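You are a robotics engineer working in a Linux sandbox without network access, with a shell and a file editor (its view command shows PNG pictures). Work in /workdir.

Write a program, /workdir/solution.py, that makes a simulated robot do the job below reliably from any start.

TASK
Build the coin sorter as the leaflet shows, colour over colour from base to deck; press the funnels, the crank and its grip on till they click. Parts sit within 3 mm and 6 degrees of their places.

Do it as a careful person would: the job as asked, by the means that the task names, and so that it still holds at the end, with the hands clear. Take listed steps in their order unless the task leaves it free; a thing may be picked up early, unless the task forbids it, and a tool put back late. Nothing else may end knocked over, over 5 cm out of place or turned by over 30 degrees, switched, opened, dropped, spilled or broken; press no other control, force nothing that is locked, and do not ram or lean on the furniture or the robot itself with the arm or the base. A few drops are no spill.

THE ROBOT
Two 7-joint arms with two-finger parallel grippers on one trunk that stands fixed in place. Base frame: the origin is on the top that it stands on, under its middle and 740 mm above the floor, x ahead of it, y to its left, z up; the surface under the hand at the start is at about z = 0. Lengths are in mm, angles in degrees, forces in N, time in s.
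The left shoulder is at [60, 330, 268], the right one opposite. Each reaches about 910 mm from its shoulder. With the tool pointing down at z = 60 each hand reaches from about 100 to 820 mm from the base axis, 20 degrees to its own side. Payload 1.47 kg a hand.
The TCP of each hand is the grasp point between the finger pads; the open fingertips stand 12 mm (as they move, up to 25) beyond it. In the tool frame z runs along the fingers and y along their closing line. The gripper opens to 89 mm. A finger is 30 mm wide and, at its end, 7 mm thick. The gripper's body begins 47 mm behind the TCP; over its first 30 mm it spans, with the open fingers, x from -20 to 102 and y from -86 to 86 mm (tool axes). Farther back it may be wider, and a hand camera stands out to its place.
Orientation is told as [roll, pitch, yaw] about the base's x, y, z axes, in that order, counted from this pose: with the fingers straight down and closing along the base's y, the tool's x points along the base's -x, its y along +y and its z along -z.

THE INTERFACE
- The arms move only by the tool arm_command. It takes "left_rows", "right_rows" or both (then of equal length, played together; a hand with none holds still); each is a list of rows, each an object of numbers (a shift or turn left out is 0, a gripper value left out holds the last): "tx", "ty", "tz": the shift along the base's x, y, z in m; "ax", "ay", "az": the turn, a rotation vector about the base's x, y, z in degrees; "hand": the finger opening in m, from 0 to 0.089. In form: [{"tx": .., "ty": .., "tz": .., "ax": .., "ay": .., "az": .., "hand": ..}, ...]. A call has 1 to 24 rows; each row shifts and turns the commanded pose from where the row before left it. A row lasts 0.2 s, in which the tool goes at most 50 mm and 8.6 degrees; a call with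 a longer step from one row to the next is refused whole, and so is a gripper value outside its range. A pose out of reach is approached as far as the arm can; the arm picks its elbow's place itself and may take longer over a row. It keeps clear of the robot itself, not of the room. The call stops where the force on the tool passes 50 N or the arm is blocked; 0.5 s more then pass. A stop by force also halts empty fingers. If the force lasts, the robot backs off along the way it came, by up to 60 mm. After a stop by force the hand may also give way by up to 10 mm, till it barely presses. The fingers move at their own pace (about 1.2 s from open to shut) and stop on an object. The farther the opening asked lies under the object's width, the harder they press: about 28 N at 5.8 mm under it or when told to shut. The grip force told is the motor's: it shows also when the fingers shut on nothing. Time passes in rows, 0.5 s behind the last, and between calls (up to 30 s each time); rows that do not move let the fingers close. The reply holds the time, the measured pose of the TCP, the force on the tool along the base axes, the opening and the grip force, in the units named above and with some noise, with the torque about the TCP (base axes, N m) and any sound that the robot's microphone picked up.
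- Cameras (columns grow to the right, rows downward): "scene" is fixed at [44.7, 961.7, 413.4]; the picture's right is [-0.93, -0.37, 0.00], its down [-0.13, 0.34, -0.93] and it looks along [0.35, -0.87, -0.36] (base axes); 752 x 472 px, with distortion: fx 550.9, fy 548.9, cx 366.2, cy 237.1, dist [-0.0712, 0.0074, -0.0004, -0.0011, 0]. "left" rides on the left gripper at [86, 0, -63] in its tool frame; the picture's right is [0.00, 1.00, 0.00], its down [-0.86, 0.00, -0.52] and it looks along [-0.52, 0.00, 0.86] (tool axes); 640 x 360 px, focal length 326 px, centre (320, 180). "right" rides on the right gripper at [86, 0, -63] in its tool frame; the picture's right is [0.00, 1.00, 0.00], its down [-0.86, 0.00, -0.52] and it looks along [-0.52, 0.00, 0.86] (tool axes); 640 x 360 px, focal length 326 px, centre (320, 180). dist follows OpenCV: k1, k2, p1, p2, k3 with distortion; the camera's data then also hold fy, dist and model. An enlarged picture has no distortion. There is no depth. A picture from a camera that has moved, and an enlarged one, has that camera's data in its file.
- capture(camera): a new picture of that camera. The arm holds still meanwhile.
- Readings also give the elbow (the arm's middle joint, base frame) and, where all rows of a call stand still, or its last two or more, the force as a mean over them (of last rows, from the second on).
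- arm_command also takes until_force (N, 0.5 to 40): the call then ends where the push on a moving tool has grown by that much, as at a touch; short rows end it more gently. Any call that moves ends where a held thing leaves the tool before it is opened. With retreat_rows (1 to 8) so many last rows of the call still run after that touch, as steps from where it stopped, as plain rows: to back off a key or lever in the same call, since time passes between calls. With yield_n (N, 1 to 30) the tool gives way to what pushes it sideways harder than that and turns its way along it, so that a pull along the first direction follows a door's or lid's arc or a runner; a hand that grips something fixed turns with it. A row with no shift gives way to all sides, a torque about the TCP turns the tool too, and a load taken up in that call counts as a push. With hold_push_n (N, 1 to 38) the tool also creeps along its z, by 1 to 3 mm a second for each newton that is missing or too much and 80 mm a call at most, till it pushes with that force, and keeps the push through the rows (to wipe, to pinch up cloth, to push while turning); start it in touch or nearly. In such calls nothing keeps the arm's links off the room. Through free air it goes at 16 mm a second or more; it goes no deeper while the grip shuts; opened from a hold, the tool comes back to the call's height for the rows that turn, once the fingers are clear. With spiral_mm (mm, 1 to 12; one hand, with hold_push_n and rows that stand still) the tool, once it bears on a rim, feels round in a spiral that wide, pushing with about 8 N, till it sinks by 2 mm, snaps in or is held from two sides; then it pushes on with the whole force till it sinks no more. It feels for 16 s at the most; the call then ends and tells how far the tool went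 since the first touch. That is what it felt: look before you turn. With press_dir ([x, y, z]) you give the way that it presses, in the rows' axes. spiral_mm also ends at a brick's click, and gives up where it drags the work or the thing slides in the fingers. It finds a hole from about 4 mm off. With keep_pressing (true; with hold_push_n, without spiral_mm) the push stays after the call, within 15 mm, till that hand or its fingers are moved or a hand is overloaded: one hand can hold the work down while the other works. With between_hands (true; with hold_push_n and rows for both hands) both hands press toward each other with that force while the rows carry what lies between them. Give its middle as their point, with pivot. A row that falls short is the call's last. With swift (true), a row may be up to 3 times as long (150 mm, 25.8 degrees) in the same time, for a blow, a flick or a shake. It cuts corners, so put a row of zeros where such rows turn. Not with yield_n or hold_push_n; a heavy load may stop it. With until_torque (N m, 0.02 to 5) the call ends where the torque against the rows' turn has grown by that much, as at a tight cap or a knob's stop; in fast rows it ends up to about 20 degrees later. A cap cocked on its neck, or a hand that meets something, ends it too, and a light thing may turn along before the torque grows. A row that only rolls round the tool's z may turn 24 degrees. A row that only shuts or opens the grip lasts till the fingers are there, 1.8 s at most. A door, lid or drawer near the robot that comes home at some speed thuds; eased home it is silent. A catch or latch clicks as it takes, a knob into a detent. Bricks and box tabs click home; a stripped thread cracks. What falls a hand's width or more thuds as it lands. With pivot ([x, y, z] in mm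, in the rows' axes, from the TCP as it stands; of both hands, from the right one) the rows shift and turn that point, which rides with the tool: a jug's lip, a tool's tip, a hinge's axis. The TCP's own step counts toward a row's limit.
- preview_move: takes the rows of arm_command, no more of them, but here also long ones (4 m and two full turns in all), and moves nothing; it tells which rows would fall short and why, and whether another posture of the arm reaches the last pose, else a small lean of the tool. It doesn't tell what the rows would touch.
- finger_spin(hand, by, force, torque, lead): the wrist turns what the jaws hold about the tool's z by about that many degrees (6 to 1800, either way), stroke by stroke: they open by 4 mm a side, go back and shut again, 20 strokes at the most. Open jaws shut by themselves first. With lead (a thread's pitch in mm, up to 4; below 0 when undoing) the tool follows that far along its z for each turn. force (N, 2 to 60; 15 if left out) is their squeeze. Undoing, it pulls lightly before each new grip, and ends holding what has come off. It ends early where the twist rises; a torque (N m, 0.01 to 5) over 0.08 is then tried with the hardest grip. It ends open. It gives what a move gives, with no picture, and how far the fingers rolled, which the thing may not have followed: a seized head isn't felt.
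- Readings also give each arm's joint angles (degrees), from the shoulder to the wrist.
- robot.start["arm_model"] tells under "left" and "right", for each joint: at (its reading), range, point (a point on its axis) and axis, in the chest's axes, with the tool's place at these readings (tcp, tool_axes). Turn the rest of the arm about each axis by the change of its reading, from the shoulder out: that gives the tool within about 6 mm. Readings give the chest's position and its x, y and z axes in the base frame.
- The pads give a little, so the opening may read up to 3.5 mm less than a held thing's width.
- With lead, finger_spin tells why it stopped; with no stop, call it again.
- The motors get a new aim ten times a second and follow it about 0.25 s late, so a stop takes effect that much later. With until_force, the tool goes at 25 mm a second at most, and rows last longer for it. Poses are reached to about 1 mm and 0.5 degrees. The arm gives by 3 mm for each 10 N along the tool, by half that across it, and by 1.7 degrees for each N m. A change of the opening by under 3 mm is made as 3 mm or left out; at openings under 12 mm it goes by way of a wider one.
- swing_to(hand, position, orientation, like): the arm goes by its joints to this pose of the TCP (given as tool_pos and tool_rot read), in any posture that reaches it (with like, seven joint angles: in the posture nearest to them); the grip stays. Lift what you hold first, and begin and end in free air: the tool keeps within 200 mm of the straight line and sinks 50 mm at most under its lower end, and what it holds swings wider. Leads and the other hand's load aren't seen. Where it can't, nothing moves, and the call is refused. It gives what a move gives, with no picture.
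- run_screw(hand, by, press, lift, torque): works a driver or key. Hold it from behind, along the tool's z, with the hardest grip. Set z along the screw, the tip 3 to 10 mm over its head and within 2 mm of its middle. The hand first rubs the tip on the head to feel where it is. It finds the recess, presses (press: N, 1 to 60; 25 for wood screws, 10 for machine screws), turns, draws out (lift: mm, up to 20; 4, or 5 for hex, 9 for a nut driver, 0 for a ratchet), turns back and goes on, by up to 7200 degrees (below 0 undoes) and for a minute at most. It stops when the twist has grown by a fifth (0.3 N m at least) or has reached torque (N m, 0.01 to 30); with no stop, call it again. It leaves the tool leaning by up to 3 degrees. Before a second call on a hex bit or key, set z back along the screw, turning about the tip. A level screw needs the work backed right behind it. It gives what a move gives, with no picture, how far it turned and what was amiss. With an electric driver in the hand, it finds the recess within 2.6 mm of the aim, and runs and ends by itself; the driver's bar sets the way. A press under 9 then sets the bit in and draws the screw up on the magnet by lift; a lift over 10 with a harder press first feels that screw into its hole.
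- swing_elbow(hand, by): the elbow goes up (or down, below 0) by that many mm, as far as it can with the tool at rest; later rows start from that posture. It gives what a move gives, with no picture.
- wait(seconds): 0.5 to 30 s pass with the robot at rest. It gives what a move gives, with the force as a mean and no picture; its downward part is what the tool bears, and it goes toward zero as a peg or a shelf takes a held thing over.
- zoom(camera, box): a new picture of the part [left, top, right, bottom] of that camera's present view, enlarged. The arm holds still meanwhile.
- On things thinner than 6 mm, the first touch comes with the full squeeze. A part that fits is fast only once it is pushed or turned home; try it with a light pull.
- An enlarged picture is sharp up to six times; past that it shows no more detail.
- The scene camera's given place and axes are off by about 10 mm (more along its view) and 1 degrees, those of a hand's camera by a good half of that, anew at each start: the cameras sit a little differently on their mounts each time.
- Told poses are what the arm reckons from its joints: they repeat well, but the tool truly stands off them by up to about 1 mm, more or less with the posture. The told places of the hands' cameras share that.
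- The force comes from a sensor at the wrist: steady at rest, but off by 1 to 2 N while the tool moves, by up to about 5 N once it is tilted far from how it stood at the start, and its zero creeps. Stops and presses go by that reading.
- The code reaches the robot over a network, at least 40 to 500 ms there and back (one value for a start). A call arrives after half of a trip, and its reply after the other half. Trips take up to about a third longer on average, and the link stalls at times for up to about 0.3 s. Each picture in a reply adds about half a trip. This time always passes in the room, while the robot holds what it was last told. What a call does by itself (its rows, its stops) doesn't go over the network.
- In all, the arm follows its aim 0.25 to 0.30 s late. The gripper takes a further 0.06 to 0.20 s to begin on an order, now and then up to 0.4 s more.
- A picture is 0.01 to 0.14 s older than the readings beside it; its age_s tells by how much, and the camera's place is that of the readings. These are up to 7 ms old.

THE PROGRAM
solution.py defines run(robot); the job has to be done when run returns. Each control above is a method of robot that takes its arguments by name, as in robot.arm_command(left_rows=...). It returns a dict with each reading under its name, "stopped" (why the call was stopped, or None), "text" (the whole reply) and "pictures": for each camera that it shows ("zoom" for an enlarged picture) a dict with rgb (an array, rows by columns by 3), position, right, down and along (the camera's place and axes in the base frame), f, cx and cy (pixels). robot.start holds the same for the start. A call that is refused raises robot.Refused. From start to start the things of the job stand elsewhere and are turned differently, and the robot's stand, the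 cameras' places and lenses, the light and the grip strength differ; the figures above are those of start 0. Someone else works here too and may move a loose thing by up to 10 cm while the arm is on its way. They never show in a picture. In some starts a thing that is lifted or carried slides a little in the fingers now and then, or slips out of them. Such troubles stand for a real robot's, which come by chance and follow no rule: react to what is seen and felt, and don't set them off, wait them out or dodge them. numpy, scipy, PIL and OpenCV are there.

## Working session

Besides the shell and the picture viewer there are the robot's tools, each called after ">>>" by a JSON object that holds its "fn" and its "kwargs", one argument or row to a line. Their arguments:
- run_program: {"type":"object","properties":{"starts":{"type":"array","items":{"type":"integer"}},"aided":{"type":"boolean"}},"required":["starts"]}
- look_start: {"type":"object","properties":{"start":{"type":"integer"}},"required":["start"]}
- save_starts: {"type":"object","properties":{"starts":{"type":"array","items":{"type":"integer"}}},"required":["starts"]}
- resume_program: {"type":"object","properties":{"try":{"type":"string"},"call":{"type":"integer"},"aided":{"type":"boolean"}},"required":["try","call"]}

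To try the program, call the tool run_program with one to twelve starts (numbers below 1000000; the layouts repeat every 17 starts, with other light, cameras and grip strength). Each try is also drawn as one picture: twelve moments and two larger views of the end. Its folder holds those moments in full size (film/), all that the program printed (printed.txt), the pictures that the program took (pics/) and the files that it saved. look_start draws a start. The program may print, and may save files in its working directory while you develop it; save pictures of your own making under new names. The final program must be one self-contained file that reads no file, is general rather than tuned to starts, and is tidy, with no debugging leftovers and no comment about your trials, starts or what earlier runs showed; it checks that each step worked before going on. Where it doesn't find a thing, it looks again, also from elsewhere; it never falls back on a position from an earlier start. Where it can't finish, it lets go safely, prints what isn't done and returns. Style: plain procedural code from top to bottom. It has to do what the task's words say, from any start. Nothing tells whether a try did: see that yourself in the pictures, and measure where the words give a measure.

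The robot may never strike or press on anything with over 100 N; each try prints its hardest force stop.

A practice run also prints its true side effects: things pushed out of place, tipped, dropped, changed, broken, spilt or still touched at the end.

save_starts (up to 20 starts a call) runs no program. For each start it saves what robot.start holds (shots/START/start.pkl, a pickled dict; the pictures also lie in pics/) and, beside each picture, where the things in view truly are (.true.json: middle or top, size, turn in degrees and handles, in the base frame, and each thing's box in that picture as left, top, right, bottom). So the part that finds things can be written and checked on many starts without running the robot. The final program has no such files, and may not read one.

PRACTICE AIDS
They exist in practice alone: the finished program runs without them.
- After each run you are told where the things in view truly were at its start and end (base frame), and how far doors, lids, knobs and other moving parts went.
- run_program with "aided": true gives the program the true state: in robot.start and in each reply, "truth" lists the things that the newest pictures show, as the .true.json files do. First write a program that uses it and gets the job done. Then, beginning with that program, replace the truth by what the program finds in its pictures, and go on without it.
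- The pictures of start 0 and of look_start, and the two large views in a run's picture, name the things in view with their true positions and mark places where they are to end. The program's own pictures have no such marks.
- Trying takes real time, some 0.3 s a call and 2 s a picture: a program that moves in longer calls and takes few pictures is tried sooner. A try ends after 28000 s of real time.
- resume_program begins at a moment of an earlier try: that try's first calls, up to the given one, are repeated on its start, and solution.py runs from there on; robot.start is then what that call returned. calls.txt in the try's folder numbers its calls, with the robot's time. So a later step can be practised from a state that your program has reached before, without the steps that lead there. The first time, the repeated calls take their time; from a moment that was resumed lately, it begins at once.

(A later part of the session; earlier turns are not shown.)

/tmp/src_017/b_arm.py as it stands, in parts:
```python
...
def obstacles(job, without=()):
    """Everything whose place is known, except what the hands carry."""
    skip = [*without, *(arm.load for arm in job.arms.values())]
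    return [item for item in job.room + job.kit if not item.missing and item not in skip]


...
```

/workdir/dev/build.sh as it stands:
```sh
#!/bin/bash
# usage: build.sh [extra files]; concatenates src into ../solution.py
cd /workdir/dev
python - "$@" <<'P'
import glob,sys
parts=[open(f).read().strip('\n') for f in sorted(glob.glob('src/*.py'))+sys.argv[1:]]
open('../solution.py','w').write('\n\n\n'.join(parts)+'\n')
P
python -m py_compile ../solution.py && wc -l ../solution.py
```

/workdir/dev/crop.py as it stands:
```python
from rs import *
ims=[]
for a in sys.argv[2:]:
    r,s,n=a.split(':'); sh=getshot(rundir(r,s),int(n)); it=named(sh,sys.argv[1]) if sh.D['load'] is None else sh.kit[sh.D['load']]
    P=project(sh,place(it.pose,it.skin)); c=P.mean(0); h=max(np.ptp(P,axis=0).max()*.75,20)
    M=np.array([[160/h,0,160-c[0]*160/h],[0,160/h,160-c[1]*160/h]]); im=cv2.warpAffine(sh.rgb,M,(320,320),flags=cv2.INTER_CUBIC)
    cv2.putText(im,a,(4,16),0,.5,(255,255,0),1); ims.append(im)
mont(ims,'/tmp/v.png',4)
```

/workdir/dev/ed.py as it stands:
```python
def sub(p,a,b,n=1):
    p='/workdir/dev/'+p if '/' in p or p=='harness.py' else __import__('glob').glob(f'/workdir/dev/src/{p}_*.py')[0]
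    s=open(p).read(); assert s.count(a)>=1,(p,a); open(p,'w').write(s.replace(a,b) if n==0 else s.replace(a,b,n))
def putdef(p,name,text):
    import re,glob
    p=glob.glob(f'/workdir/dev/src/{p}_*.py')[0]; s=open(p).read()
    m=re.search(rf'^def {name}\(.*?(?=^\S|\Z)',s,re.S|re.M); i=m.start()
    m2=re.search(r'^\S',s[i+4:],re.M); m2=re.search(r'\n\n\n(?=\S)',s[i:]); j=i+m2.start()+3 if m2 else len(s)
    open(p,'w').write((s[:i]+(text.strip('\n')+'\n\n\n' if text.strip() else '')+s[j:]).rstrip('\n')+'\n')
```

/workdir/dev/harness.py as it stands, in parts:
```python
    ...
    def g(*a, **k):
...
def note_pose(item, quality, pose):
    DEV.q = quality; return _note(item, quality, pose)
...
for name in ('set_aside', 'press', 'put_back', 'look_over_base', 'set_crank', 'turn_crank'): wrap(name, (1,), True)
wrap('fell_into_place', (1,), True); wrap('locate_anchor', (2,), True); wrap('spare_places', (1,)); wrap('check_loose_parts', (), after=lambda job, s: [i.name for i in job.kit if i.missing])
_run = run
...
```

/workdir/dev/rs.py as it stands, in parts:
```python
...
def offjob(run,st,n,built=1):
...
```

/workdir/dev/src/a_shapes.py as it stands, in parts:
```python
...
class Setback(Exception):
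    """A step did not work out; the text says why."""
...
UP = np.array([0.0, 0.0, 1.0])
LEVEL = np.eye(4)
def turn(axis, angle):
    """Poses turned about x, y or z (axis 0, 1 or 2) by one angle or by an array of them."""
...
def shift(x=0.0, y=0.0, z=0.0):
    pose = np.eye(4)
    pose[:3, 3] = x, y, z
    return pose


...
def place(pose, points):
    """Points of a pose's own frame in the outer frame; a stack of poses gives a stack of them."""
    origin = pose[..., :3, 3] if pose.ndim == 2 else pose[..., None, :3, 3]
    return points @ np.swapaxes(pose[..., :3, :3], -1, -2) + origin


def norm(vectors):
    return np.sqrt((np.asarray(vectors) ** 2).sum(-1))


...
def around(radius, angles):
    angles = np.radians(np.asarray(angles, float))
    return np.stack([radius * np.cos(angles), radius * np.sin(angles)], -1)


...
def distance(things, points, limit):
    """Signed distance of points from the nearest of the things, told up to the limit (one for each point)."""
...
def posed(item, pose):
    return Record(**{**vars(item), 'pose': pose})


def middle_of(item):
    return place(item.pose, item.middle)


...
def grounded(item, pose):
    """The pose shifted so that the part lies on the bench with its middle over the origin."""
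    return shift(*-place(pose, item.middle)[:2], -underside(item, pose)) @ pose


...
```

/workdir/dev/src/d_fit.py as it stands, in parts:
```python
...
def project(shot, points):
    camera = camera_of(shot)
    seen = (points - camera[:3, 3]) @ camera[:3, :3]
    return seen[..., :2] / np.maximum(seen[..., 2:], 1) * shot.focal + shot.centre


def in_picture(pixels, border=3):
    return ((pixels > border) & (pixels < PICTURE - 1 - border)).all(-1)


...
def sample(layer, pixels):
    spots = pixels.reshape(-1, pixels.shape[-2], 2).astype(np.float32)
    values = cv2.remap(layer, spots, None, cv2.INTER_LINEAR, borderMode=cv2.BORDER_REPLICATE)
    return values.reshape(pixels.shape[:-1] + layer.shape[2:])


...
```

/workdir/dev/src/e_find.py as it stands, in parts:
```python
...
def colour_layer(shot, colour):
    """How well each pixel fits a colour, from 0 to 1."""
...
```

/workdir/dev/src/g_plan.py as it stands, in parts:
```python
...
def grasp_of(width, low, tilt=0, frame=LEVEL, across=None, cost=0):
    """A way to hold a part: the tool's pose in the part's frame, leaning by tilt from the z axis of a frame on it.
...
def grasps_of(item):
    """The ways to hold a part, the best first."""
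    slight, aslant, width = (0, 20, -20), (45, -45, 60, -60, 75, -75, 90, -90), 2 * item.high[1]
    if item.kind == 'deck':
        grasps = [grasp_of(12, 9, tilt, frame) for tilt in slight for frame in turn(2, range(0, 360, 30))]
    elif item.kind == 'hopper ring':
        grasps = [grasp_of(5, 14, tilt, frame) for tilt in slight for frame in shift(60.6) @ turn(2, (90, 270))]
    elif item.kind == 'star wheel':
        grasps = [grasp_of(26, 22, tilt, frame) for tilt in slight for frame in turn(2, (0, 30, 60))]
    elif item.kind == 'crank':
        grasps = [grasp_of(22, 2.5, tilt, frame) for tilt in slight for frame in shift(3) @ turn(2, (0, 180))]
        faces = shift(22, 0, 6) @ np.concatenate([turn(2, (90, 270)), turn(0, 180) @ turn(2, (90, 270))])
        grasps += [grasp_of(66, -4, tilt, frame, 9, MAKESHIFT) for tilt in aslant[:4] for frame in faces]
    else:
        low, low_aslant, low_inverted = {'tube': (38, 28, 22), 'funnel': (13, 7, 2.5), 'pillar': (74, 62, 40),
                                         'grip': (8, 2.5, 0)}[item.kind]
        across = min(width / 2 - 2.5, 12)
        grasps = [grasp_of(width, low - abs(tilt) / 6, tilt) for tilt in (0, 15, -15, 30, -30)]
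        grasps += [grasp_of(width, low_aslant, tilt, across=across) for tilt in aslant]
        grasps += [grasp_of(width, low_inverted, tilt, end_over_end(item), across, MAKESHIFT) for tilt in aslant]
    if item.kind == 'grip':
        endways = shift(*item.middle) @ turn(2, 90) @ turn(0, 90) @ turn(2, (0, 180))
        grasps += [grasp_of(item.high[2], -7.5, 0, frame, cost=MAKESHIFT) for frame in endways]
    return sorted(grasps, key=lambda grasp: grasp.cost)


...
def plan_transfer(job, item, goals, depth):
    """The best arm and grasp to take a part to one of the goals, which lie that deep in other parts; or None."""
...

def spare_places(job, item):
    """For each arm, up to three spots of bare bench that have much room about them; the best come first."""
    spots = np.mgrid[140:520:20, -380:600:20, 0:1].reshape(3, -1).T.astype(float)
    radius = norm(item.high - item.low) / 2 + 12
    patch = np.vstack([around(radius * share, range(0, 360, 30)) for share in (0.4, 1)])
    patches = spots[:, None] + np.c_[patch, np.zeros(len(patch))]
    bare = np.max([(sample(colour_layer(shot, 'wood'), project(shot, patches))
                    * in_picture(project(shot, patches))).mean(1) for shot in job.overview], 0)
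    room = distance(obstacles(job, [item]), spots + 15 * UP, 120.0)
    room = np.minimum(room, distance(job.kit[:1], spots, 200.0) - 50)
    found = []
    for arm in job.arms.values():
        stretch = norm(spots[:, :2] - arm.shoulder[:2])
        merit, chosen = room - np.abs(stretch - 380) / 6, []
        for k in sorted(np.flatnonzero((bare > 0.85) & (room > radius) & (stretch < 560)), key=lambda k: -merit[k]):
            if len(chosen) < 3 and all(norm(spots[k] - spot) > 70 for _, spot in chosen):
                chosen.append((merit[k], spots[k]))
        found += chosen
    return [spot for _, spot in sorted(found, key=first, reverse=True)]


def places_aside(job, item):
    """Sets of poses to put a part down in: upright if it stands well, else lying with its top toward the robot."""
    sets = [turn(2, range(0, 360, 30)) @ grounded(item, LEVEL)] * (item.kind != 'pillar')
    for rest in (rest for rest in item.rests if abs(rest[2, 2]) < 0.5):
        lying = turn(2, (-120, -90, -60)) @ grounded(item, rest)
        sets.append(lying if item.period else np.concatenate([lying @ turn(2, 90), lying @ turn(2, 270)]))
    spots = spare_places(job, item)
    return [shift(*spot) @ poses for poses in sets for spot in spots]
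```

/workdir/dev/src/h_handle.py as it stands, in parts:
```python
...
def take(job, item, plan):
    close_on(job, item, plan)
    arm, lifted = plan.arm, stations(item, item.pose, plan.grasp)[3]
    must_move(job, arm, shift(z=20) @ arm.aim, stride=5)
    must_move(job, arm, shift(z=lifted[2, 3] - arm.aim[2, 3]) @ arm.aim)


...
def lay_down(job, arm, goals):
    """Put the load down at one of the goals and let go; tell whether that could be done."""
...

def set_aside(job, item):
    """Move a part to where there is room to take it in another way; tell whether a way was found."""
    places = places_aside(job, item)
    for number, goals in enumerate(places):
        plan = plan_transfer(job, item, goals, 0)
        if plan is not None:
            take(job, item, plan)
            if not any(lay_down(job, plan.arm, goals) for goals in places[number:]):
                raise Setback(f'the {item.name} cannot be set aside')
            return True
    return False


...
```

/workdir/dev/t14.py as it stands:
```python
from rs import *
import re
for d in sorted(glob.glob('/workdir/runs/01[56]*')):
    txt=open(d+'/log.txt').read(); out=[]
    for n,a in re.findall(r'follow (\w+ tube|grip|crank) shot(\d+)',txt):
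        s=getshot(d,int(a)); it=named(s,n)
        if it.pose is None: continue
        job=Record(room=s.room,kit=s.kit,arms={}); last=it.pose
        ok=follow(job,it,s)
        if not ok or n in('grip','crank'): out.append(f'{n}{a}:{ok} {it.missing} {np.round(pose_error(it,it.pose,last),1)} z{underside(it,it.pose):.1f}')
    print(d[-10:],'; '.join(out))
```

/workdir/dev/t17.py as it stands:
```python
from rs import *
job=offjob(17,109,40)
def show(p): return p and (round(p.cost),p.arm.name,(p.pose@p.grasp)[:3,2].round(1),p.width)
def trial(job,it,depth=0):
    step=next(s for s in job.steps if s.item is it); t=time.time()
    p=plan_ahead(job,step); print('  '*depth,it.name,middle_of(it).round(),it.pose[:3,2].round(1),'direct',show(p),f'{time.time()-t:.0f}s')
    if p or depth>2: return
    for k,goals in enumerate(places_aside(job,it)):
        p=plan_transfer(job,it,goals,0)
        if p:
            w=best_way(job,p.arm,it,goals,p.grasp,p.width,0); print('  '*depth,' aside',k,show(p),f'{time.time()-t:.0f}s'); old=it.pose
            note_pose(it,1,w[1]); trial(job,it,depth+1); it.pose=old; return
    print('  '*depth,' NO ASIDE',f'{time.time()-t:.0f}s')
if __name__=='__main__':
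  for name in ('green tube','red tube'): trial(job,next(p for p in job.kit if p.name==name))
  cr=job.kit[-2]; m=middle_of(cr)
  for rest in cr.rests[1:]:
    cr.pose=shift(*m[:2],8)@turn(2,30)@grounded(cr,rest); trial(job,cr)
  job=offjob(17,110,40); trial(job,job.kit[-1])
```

```bash
cd /workdir/dev; sed -i 's/grasp_of(66, -4, tilt, frame, 9, MAKESHIFT)/grasp_of(66, -1.5, tilt, frame, 9, MAKESHIFT)/' src/g_plan.py; cat > t19.py <<'E'
from t17 import *
cr=job.kit[-2]; m=middle_of(cr)
cr.pose=shift(*m[:2],8)@turn(2,30)@grounded(cr,cr.rests[3]); trial(job,cr)
job=offjob(17,110,40); g=job.kit[-1]; m=middle_of(g); g.pose=shift(*m[:2],8)@grounded(g,turn(0,180)); trial(job,g)
job=offjob(17,107,165,built=10); p=next(p for p in job.kit if p.kind=='pillar' and p.pose is not None and abs(p.pose[2,2])<.5); trial(job,p)
job=offjob(17,109,40); rng=np.random.default_rng(1)
for it in (job.kit[5],job.kit[9],job.kit[1]):
  keep=it.pose
  for rest in it.rests[1:]:
    for k in range(4):
        while True:
            xy=rng.uniform((200,-300),(480,100)); z=0
            pose=shift(*xy,0)@turn(2,rng.uniform(0,360))@grounded(it,rest)
            if distance(job.kit[:1],middle_of(posed(it,pose)),5.)<0 or distance(job.kit[:1],middle_of(posed(it,pose))*(1,1,0)+5*UP,5.)<0: pose=shift(z=21)@pose
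            if distance([o for o in obstacles(job,[it])],place(pose,it.skin)+.5*UP,1.).min()>0: break
        note_pose(it,1,pose); trial(job,it)
  it.pose=keep
E
OMP_NUM_THREADS=1 python t19.py 2>&1 | sed 's/array//; s/np.float64//'
```

```text
 crank [407. 225.  15.] [-0.2 -0.1 -1. ] direct None 0s
  NO ASIDE 2s
 grip [519. 248.  23.] [ 0. -0. -1.] direct None 0s
  aside 6 (282, 'right', ([ 0.2,  0.8, -0.5]), (21.0)) 15s
   grip [ 460. -360.   11.] [-0.9 -0.5  0. ] direct (168, 'right', ([ 0.2,  0.1, -1. ]), (21.0)) 1s
 pillar [509. 359.   9.] [-0. -1.  0.] direct None 0s
  NO ASIDE 2s
 green funnel [208.   1.  17.] [-0.1  0.3  1. ] direct (53, 'right', ([ 0.1, -0.3, -1. ]), (44.0)) 3s
 green funnel [292.  15.  17.] [0.3 0.1 1. ] direct (47, 'right', ([-0.3, -0.1, -1. ]), (44.0)) 2s
 green funnel [ 327. -246.   17.] [0.2 0.2 1. ] direct (60, 'right', ([-0.2, -0.2, -1. ]), (44.0)) 2s
 green funnel [ 257. -195.   17.] [-0.3 -0.   1. ] direct (65, 'left', ([ 0.1, -0.2, -1. ]), (44.0)) 6s
 green funnel [ 278. -236.   13.] [-0. -0. -1.] direct None 0s
  aside 6 (306, 'left', ([ 0.5, -0.7, -0.5]), (44.0)) 8s
   green funnel [300. 580.  20.] [-0.8  0.5  0.3] direct (84, 'left', ([ 0.8, -0.4, -0.5]), (44.0)) 3s
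 green funnel [ 344. -254.   13.] [-0.  0. -1.] direct None 0s
  aside 6 (298, 'left', ([ 0.7, -0.4, -0.5]), (44.0)) 7s
   green funnel [300. 580.  20.] [-0.8  0.5  0.3] direct (84, 'left', ([ 0.8, -0.4, -0.5]), (44.0)) 3s
 green funnel [211. -89.  13.] [ 0.  0. -1.] direct None 0s
  aside 6 (366, 'left', ([-0.2, -0.8, -0.5]), (44.0)) 7s
   green funnel [300. 580.  20.] [-0.8  0.5  0.3] direct (84, 'left', ([ 0.8, -0.4, -0.5]), (44.0)) 3s
 green funnel [217. -43.  13.] [-0. -0. -1.] direct None 0s
  aside 6 (297, 'left', ([-0.5, -0.7, -0.5]), (44.0)) 10s
   green funnel [300. 580.  20.] [-0.8  0.5  0.3] direct (84, 'left', ([ 0.8, -0.4, -0.5]), (44.0)) 3s
 green funnel [ 366. -196.   20.] [-0.8 -0.5  0.3] direct (148, 'left', ([ 0.1, -0.2, -1. ]), (44.0)) 3s
 green funnel [343. -96.  20.] [-1.  -0.   0.3] direct (107, 'left', ([ 0.5,  0.2, -0.8]), (44.0)) 4s
 green funnel [241.  28.  20.] [-0.9  0.4  0.3] direct (105, 'right', ([ 0.5, -0. , -0.8]), (44.0)) 7s
 green funnel [ 254. -267.   20.] [-0.8 -0.6  0.3] direct (236, 'right', ([-0.2, -0.2, -1. ]), (44.0)) 1s
 pillar [ 277. -297.    9.] [-0.8  0.6  0. ] direct (278, 'right', ([-0.2,  0.2, -1. ]), (18.0)) 1s
 pillar [260. -44.   9.] [-0.9 -0.3  0. ] direct (148, 'left', ([ 0.5,  0.2, -0.9]), (18.0)) 3s
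 pillar [ 451. -131.    9.] [-0.5  0.8  0. ] direct (118, 'right', ([-0.4,  0.6, -0.7]), (18.0)) 2s
 pillar [207. -31.   9.] [-0.5 -0.9  0. ] direct (117, 'right', ([-0.2, -0.4, -0.9]), (18.0)) 4s
 green tube [269.   7.  12.] [ 1.  -0.2  0. ] direct (114, 'right', ([-0.7,  0.2, -0.7]), (24.9)) 2s
 green tube [ 246. -150.   12.] [0.9 0.4 0. ] direct None 0s
  aside 6 (286, 'left', ([ 0.,  0., -1.]), (24.9)) 4s
   green tube [300. 580.  12.] [-0.9  0.5  0. ] direct (121, 'left', ([ 0.6, -0.4, -0.7]), (24.9)) 1s
 green tube [ 202. -195.   12.] [0.5 0.9 0. ] direct (141, 'right', ([-0.3, -0.6, -0.7]), (24.9)) 2s
 green tube [230. -47.  12.] [0.7 0.7 0. ] direct (108, 'left', ([-0.5, -0.5, -0.7]), (24.9)) 2s
```

```bash
cd /workdir/dev; cat > /tmp/e4.py <<'E'
import sys; sys.path.insert(0,'/workdir/dev')
from ed import *
sub('g','''        faces = shift(22, 0, 6) @ np.concatenate([turn(2, (90, 270)), turn(0, 180) @ turn(2, (90, 270))])
        grasps += [grasp_of(66, -1.5, tilt, frame, 9, MAKESHIFT) for tilt in aslant[:4] for frame in faces]
''','''        grasps += [grasp_of(66, low, tilt, frame, 9, MAKESHIFT) for low, roll in ((-4, 0), (0, 180))
                   for tilt in aslant[:4] for frame in shift(22, 0, 6) @ turn(0, roll) @ turn(2, (90, 270))]
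''')
putdef('g','spare_places','''
def spare_places(job, item):
    """For each arm, up to three spots of bare bench that have much room about them."""
    spots = np.mgrid[140:520:20, -380:600:20, 0:1].reshape(3, -1).T.astype(float)
    radius = norm(item.high - item.low) / 2 + 12
    patch = np.vstack([around(radius * share, range(0, 360, 30)) for share in (0.4, 1)])
    patches = spots[:, None] + np.c_[patch, np.zeros(len(patch))]
    bare = np.max([(sample(colour_layer(shot, 'wood'), project(shot, patches))
                    * in_picture(project(shot, patches))).mean(1) for shot in job.overview], 0)
    room = distance(obstacles(job, [item]), spots + 15 * UP, 120.0)
    room = np.minimum(room, distance(job.kit[:1], spots, 200.0) - 50)
    chosen = []
    for arm in job.arms.values():
        stretch = norm(spots[:, :2] - arm.shoulder[:2])
        merit = np.where((bare > 0.85) & (room > radius) & (stretch < 560), room - np.abs(stretch - 380) / 6, -np.inf)
        for _ in range(3):
            if np.isfinite(merit.max()):
                chosen.append(spots[merit.argmax()])
                merit[norm(spots - chosen[-1]) < 70] = -np.inf
    return chosen
''')
putdef('g','places_aside','''
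def places_aside(job, item):
    """Sets of poses to put a part down in: upright if it stands well, else lying with its top toward the robot."""
    sets = [turn(2, range(0, 360, 30)) @ grounded(item, LEVEL)] * (item.kind != 'pillar')
    for rest in (rest for rest in item.rests if abs(rest[2, 2]) < 0.5):
        lying = turn(2, (-120, -90, -60)) @ grounded(item, rest)
        sets.append(lying if item.period else np.concatenate([lying @ turn(2, 90), lying @ turn(2, 270)]))
    spots = spare_places(job, item)
    return [[shift(*spot) @ pose for spot in spots for pose in poses] for poses in sets]
''')
putdef('h','set_aside','''
def set_aside(job, item):
    """Move a part to where there is room to take it in another way; tell whether a way was found."""
    places = places_aside(job, item)
    plan = next(filter(None, (plan_transfer(job, item, goals, 0) for goals in places)), None)
    if plan is not None:
        take(job, item, plan)
        if not any(lay_down(job, plan.arm, goals) for goals in places):
            raise Setback(f'the {item.name} cannot be set aside')
    return plan is not None
''')
E
python /tmp/e4.py; cat > t19.py <<'E'
from t17 import *
for name in ('green tube','red tube'): trial(job,next(p for p in job.kit if p.name==name))
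cr=job.kit[-2]; m=middle_of(cr)
cr.pose=shift(*m[:2],8)@turn(2,30)@grounded(cr,cr.rests[3]); trial(job,cr)
job=offjob(17,110,40); g=job.kit[-1]; m=middle_of(g); g.pose=shift(*m[:2],8)@grounded(g,turn(0,180)); trial(job,g)
job=offjob(17,107,165,built=10); p=[p for p in job.kit if p.kind=='pillar' and p.pose is not None and abs(p.pose[2,2])<.5][-1]; trial(job,p)
for s in (102,108):
    job=offjob(17,s,30); trial(job,job.kit[-1]); 
    for goals in places_aside(job,job.kit[-1]): print(show(plan_transfer(job,job.kit[-1],goals,0)))
E
OMP_NUM_THREADS=1 python t19.py 2>&1 | sed 's/array//; s/np.float64//'
```

```text
 green tube [ 485. -303.   15.] [ 1.  -0.1  0. ] direct None 0s
  aside 0 (141, 'right', ([-0.3,  0. , -1. ]), (24.9)) 1s
   green tube [160. 100.  32.] [0. 0. 1.] direct (59, 'left', ([ 0., -0., -1.]), (24.9)) 6s
 red tube [ 502. -203.   13.] [ 1.  -0.1 -0. ] direct None 0s
  aside 1 (146, 'right', ([-0.3,  0. , -1. ]), (26.06)) 1s
   red tube [180.  20.  13.] [-0.9  0.5  0. ] direct (149, 'right', ([ 0.2, -0.1, -1. ]), (26.06)) 1s
 crank [407. 225.  15.] [-0.2 -0.1 -1. ] direct None 0s
  aside 1 (357, 'left', ([ 0.4, -0.8, -0.5]), 66) 1s
   crank [160. 100.  11.] [-0.9  0.5  0. ] direct None 0s
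    aside 1 (249, 'right', ([-0.6,  0.4, -0.7]), 66) 3s
     crank [160. 100.  11.] [-0.9  0.5  0. ] direct None 0s
      aside 1 (249, 'right', ([-0.6,  0.4, -0.7]), 66) 3s
       crank [160. 100.  11.] [-0.9  0.5  0. ] direct None 0s
 grip [519. 248.  23.] [ 0. -0. -1.] direct None 0s
  aside 1 (246, 'left', ([ 0.2,  0.7, -0.7]), (21.0)) 5s
   grip [140. -60.  11.] [-1. -0.  0.] direct (146, 'left', ([ 0.,  0., -1.]), (21.0)) 1s
 pillar [376. -98.  29.] [ 0.6 -0.8  0. ] direct (98, 'right', ([-0.5,  0.5, -0.7]), (18.0)) 5s
 grip [493.  42.  11.] [1.  0.2 0. ] direct None 0s
  aside 1 (134, 'right', ([ 0.,  0., -1.]), (21.0)) 3s
   grip [ 500. -260.   11.] [-0.9 -0.5  0. ] direct (136, 'right', ([ 0.2,  0.1, -1. ]), (21.0)) 4s
None
(134, 'right', ([ 0.,  0., -1.]), (21.0))
 grip [505. 197.  11.] [-1.  -0.3 -0. ] direct (192, 'left', ([ 0.,  0., -1.]), (21.0)) 1s
(165, 'right', ([ 0.5,  0.1, -0.9]), (21.0))
(130, 'left', ([ 0.,  0., -1.]), (21.0))
```

```bash
cd /workdir/dev; python - <<'E'
from ed import *
sub('g',"room = distance(obstacles(job, [item]), spots + 15 * UP, 120.0)","room = distance(obstacles(job), spots + 15 * UP, 120.0)")
E
./build.sh harness.py; sed -n 1,40p t6.py
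```

```text
2090 ../solution.py
from dv import *
for s in [int(a) for a in sys.argv[1:]] or STARTS:
    D=prep(s); kit=make_kit(); L=make_leaflet(); known=make_room()[:3]; S=D['survey']; out=[]; t0=time.time()
    rank=['leaflet','base','deck','hopper ring','star wheel','funnel','tube','pillar','crank','grip']
    for p in sorted([L]+kit,key=lambda p:rank.index(p.kind)):
        t=time.time(); q,pose=find(p,S,known,rests=p.rests[:1] if p.kind in('pillar','crank','star wheel') else None,heights=(20,) if p.kind=='deck' else (0,8))
        p.pose=pose
        out.append(f"{p.name.replace(' ','')[:7]} {q:.2f} {err(p,pose,D['truth']) if pose is not None else None}"+(f' {time.time()-t:.0f}s' if time.time()-t>2 else ''))
        if pose is not None and q>.2: known.append(p)
    print(s,f'{time.time()-t0:.0f}s','; '.join(out))
    mont([draw(x,known[3:],things=known) for x in S],f'/tmp/s{s}.png',2,scale=.6)
```

```bash
cd /workdir/dev; export OMP_NUM_THREADS=1; (python t6.py 35 37 > /tmp/a.txt &  python t6.py 41 49 > /tmp/b.txt; wait); cat /tmp/a.txt /tmp/b.txt; python t14.py | cut -c1-300
```

```text
35 89s leaflet 0.82 at [632.  80. 134.] ax[ 0.5 -0.   0.9] 3s; base 0.74 [0 0 0]; deck 0.73 [1 0 1]; hopperr 0.58 [1 0 2]; starwhe 0.63 [1 0 3] 2s; greenfu 0.69 [ 2 -1 -3] 4s; redfunn 0.65 BAD[ 2 -1 -4] 3s; bluefun 0.54 [ 0  0 -1] t16/18 5s; orangef 0.75 [ 1 -1 -1] 8s; greentu 0.69 [ 2 -1  0]; redtube 0.66 [ 1 -1 -1]; bluetub 0.71 [ 1 -2 -1]; oranget 0.77 [ 1 -1  1] 3s; pillar 0.69 [ 1  0 -1]; pillar 0.66 [ 1 -1  0]; pillar 0.71 [ 1 -2 -1]; pillar 0.67 [ 1 -1 -1]; crank 0.61 at [412. 232.  21.] ax[ 0. -0.  1.] 37s; grip 0.80 at [510. 123.  12.] ax[ 0.7  0.7 -0. ] 10s
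37 90s leaflet 0.64 at [572.  83. 134.] ax[0.5 0.  0.9] 5s; base 0.71 [ 1  0 -1]; deck 0.63 [ 1 -1  0]; hopperr 0.54 [ 0 -2  0]; starwhe 0.50 [ 0 -2  0] 2s; greenfu 0.65 [ 1 -1  0] 5s; redfunn 0.66 [ 0 -1  0] 5s; bluefun 0.68 [ 1 -1  1] 4s; orangef 0.68 [ 0  0 -1] 6s; greentu 0.72 [ 0 -1  0]; redtube 0.74 [ 1 -1  0]; bluetub 0.66 [ 0 -1 -1]; oranget 0.76 [ 0 -1  1] 3s; pillar 0.73 [1 0 0]; pillar 0.70 [ 0 -1 -1]; pillar 0.68 [ 0  0 -1]; pillar 0.68 [1 0 0]; crank 0.61 at [362. 282.  20.] ax[0. 0. 1.] 31s; grip 0.57 at [457. 102.  12.] ax[-0.  1.  0.] 16s
41 87s leaflet 0.77 at [643.  -4. 134.] ax[ 0.5 -0.   0.9] 3s; base 0.69 [ 1 -1  0]; deck 0.76 [2 0 2]; hopperr 0.61 [ 2 -2  1]; starwhe 0.65 [ 2 -1  1] 2s; greenfu 0.69 [ 0 -1 -3] 3s; redfunn 0.66 [-1 -1 -2] 4s; bluefun 0.56 [ 1 -1 -1] 5s; orangef 0.71 [-1 -2 -1] 9s; greentu 0.71 [ 1 -2 -2] t90/90; redtube 0.91 [ 0 -1 -2] t90/90; bluetub 0.78 [-1 -2 -2]; oranget 0.76 [ 1 -1  0] 4s; pillar 0.78 [ 0  0 -1]; pillar 0.75 [ 1  0 -1]; pillar 0.69 [ 0 -1 -1]; pillar 0.73 [ 0 -2  0]; crank 0.60 at [409. 224.  20.] ax[-0.  0.  1.] 28s; grip 0.61 at [524. 231.  19.] ax[0. 1. 0.] 14s
49 92s leaflet 0.76 at [627. 163. 135.] ax[0.5 0.  0.9] 3s; base 0.76 [ 0 -1  0]; deck 0.72 [-1 -1  1]; hopperr 0.65 [0 0 1]; starwhe 0.76 [0 0 1]; greenfu 0.65 [ 0 -1 -2] 4s; redfunn 0.71 [0 0 0] 4s; bluefun 0.59 [0 0 0] t16/15 4s; orangef 0.69 [ 0 -1  0] t16/21 9s; greentu 0.71 [ 1 -1  0]; redtube 0.67 [-1  0  1]; bluetub 0.61 [0 0 0]; oranget 0.81 [0 0 1] 4s; pillar 0.73 [0 0 0]; pillar 0.66 [0 0 0]; pillar 0.63 [ 1  0 -1]; pillar 0.62 [ 0 -1 -3]; crank 0.68 at [409. 300.  20.] ax[-0.  0.  1.] 35s; grip 0.74 at [516. 351.  20.] ax[-0.6  0.8 -0. ] 12s
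015_start0 grip21:True False [1.4 0.8] z0.9; crank88:True False [2.7 0. ] z7.4; crank89:True False [3.  0.1] z7.8; crank94:True False [0.7 0.2] z7.5; crank95:True False [2.8 0.2] z8.0
015_start3 crank93:True False [1.5 0.1] z7.1; crank94:True False [1.8 0. ] z7.3; grip97:True False [2.2 4.1] z0.6
015_start4 crank106:True False [2.3 0.5] z7.3; crank107:True False [1.4 0.2] z8.0; grip110:True False [2.4 1.3] z0.7
015_start6 crank96:True False [1.3 0.5] z8.0; crank97:True False [1.6 0.1] z7.6
016_start0 
016_start1 
016_start2 crank109:True False [7.4 0.5] z3.0; crank110:True False [1.2 0.2] z7.6; grip114:True False [2.3 0.2] z8.7; grip115:True False [0.8 0. ] z8.5
016_start4 
016_start5 green tube29:False False [  0.3 179.8] z-0.0; green tube30:False False [  1.7 179.7] z-0.0; crank105:True False [0.9 0.2] z7.9
016_start6 grip29:True False [2.7 0.1] z1.7; grip30:True False [0.8 0. ] z1.0
```

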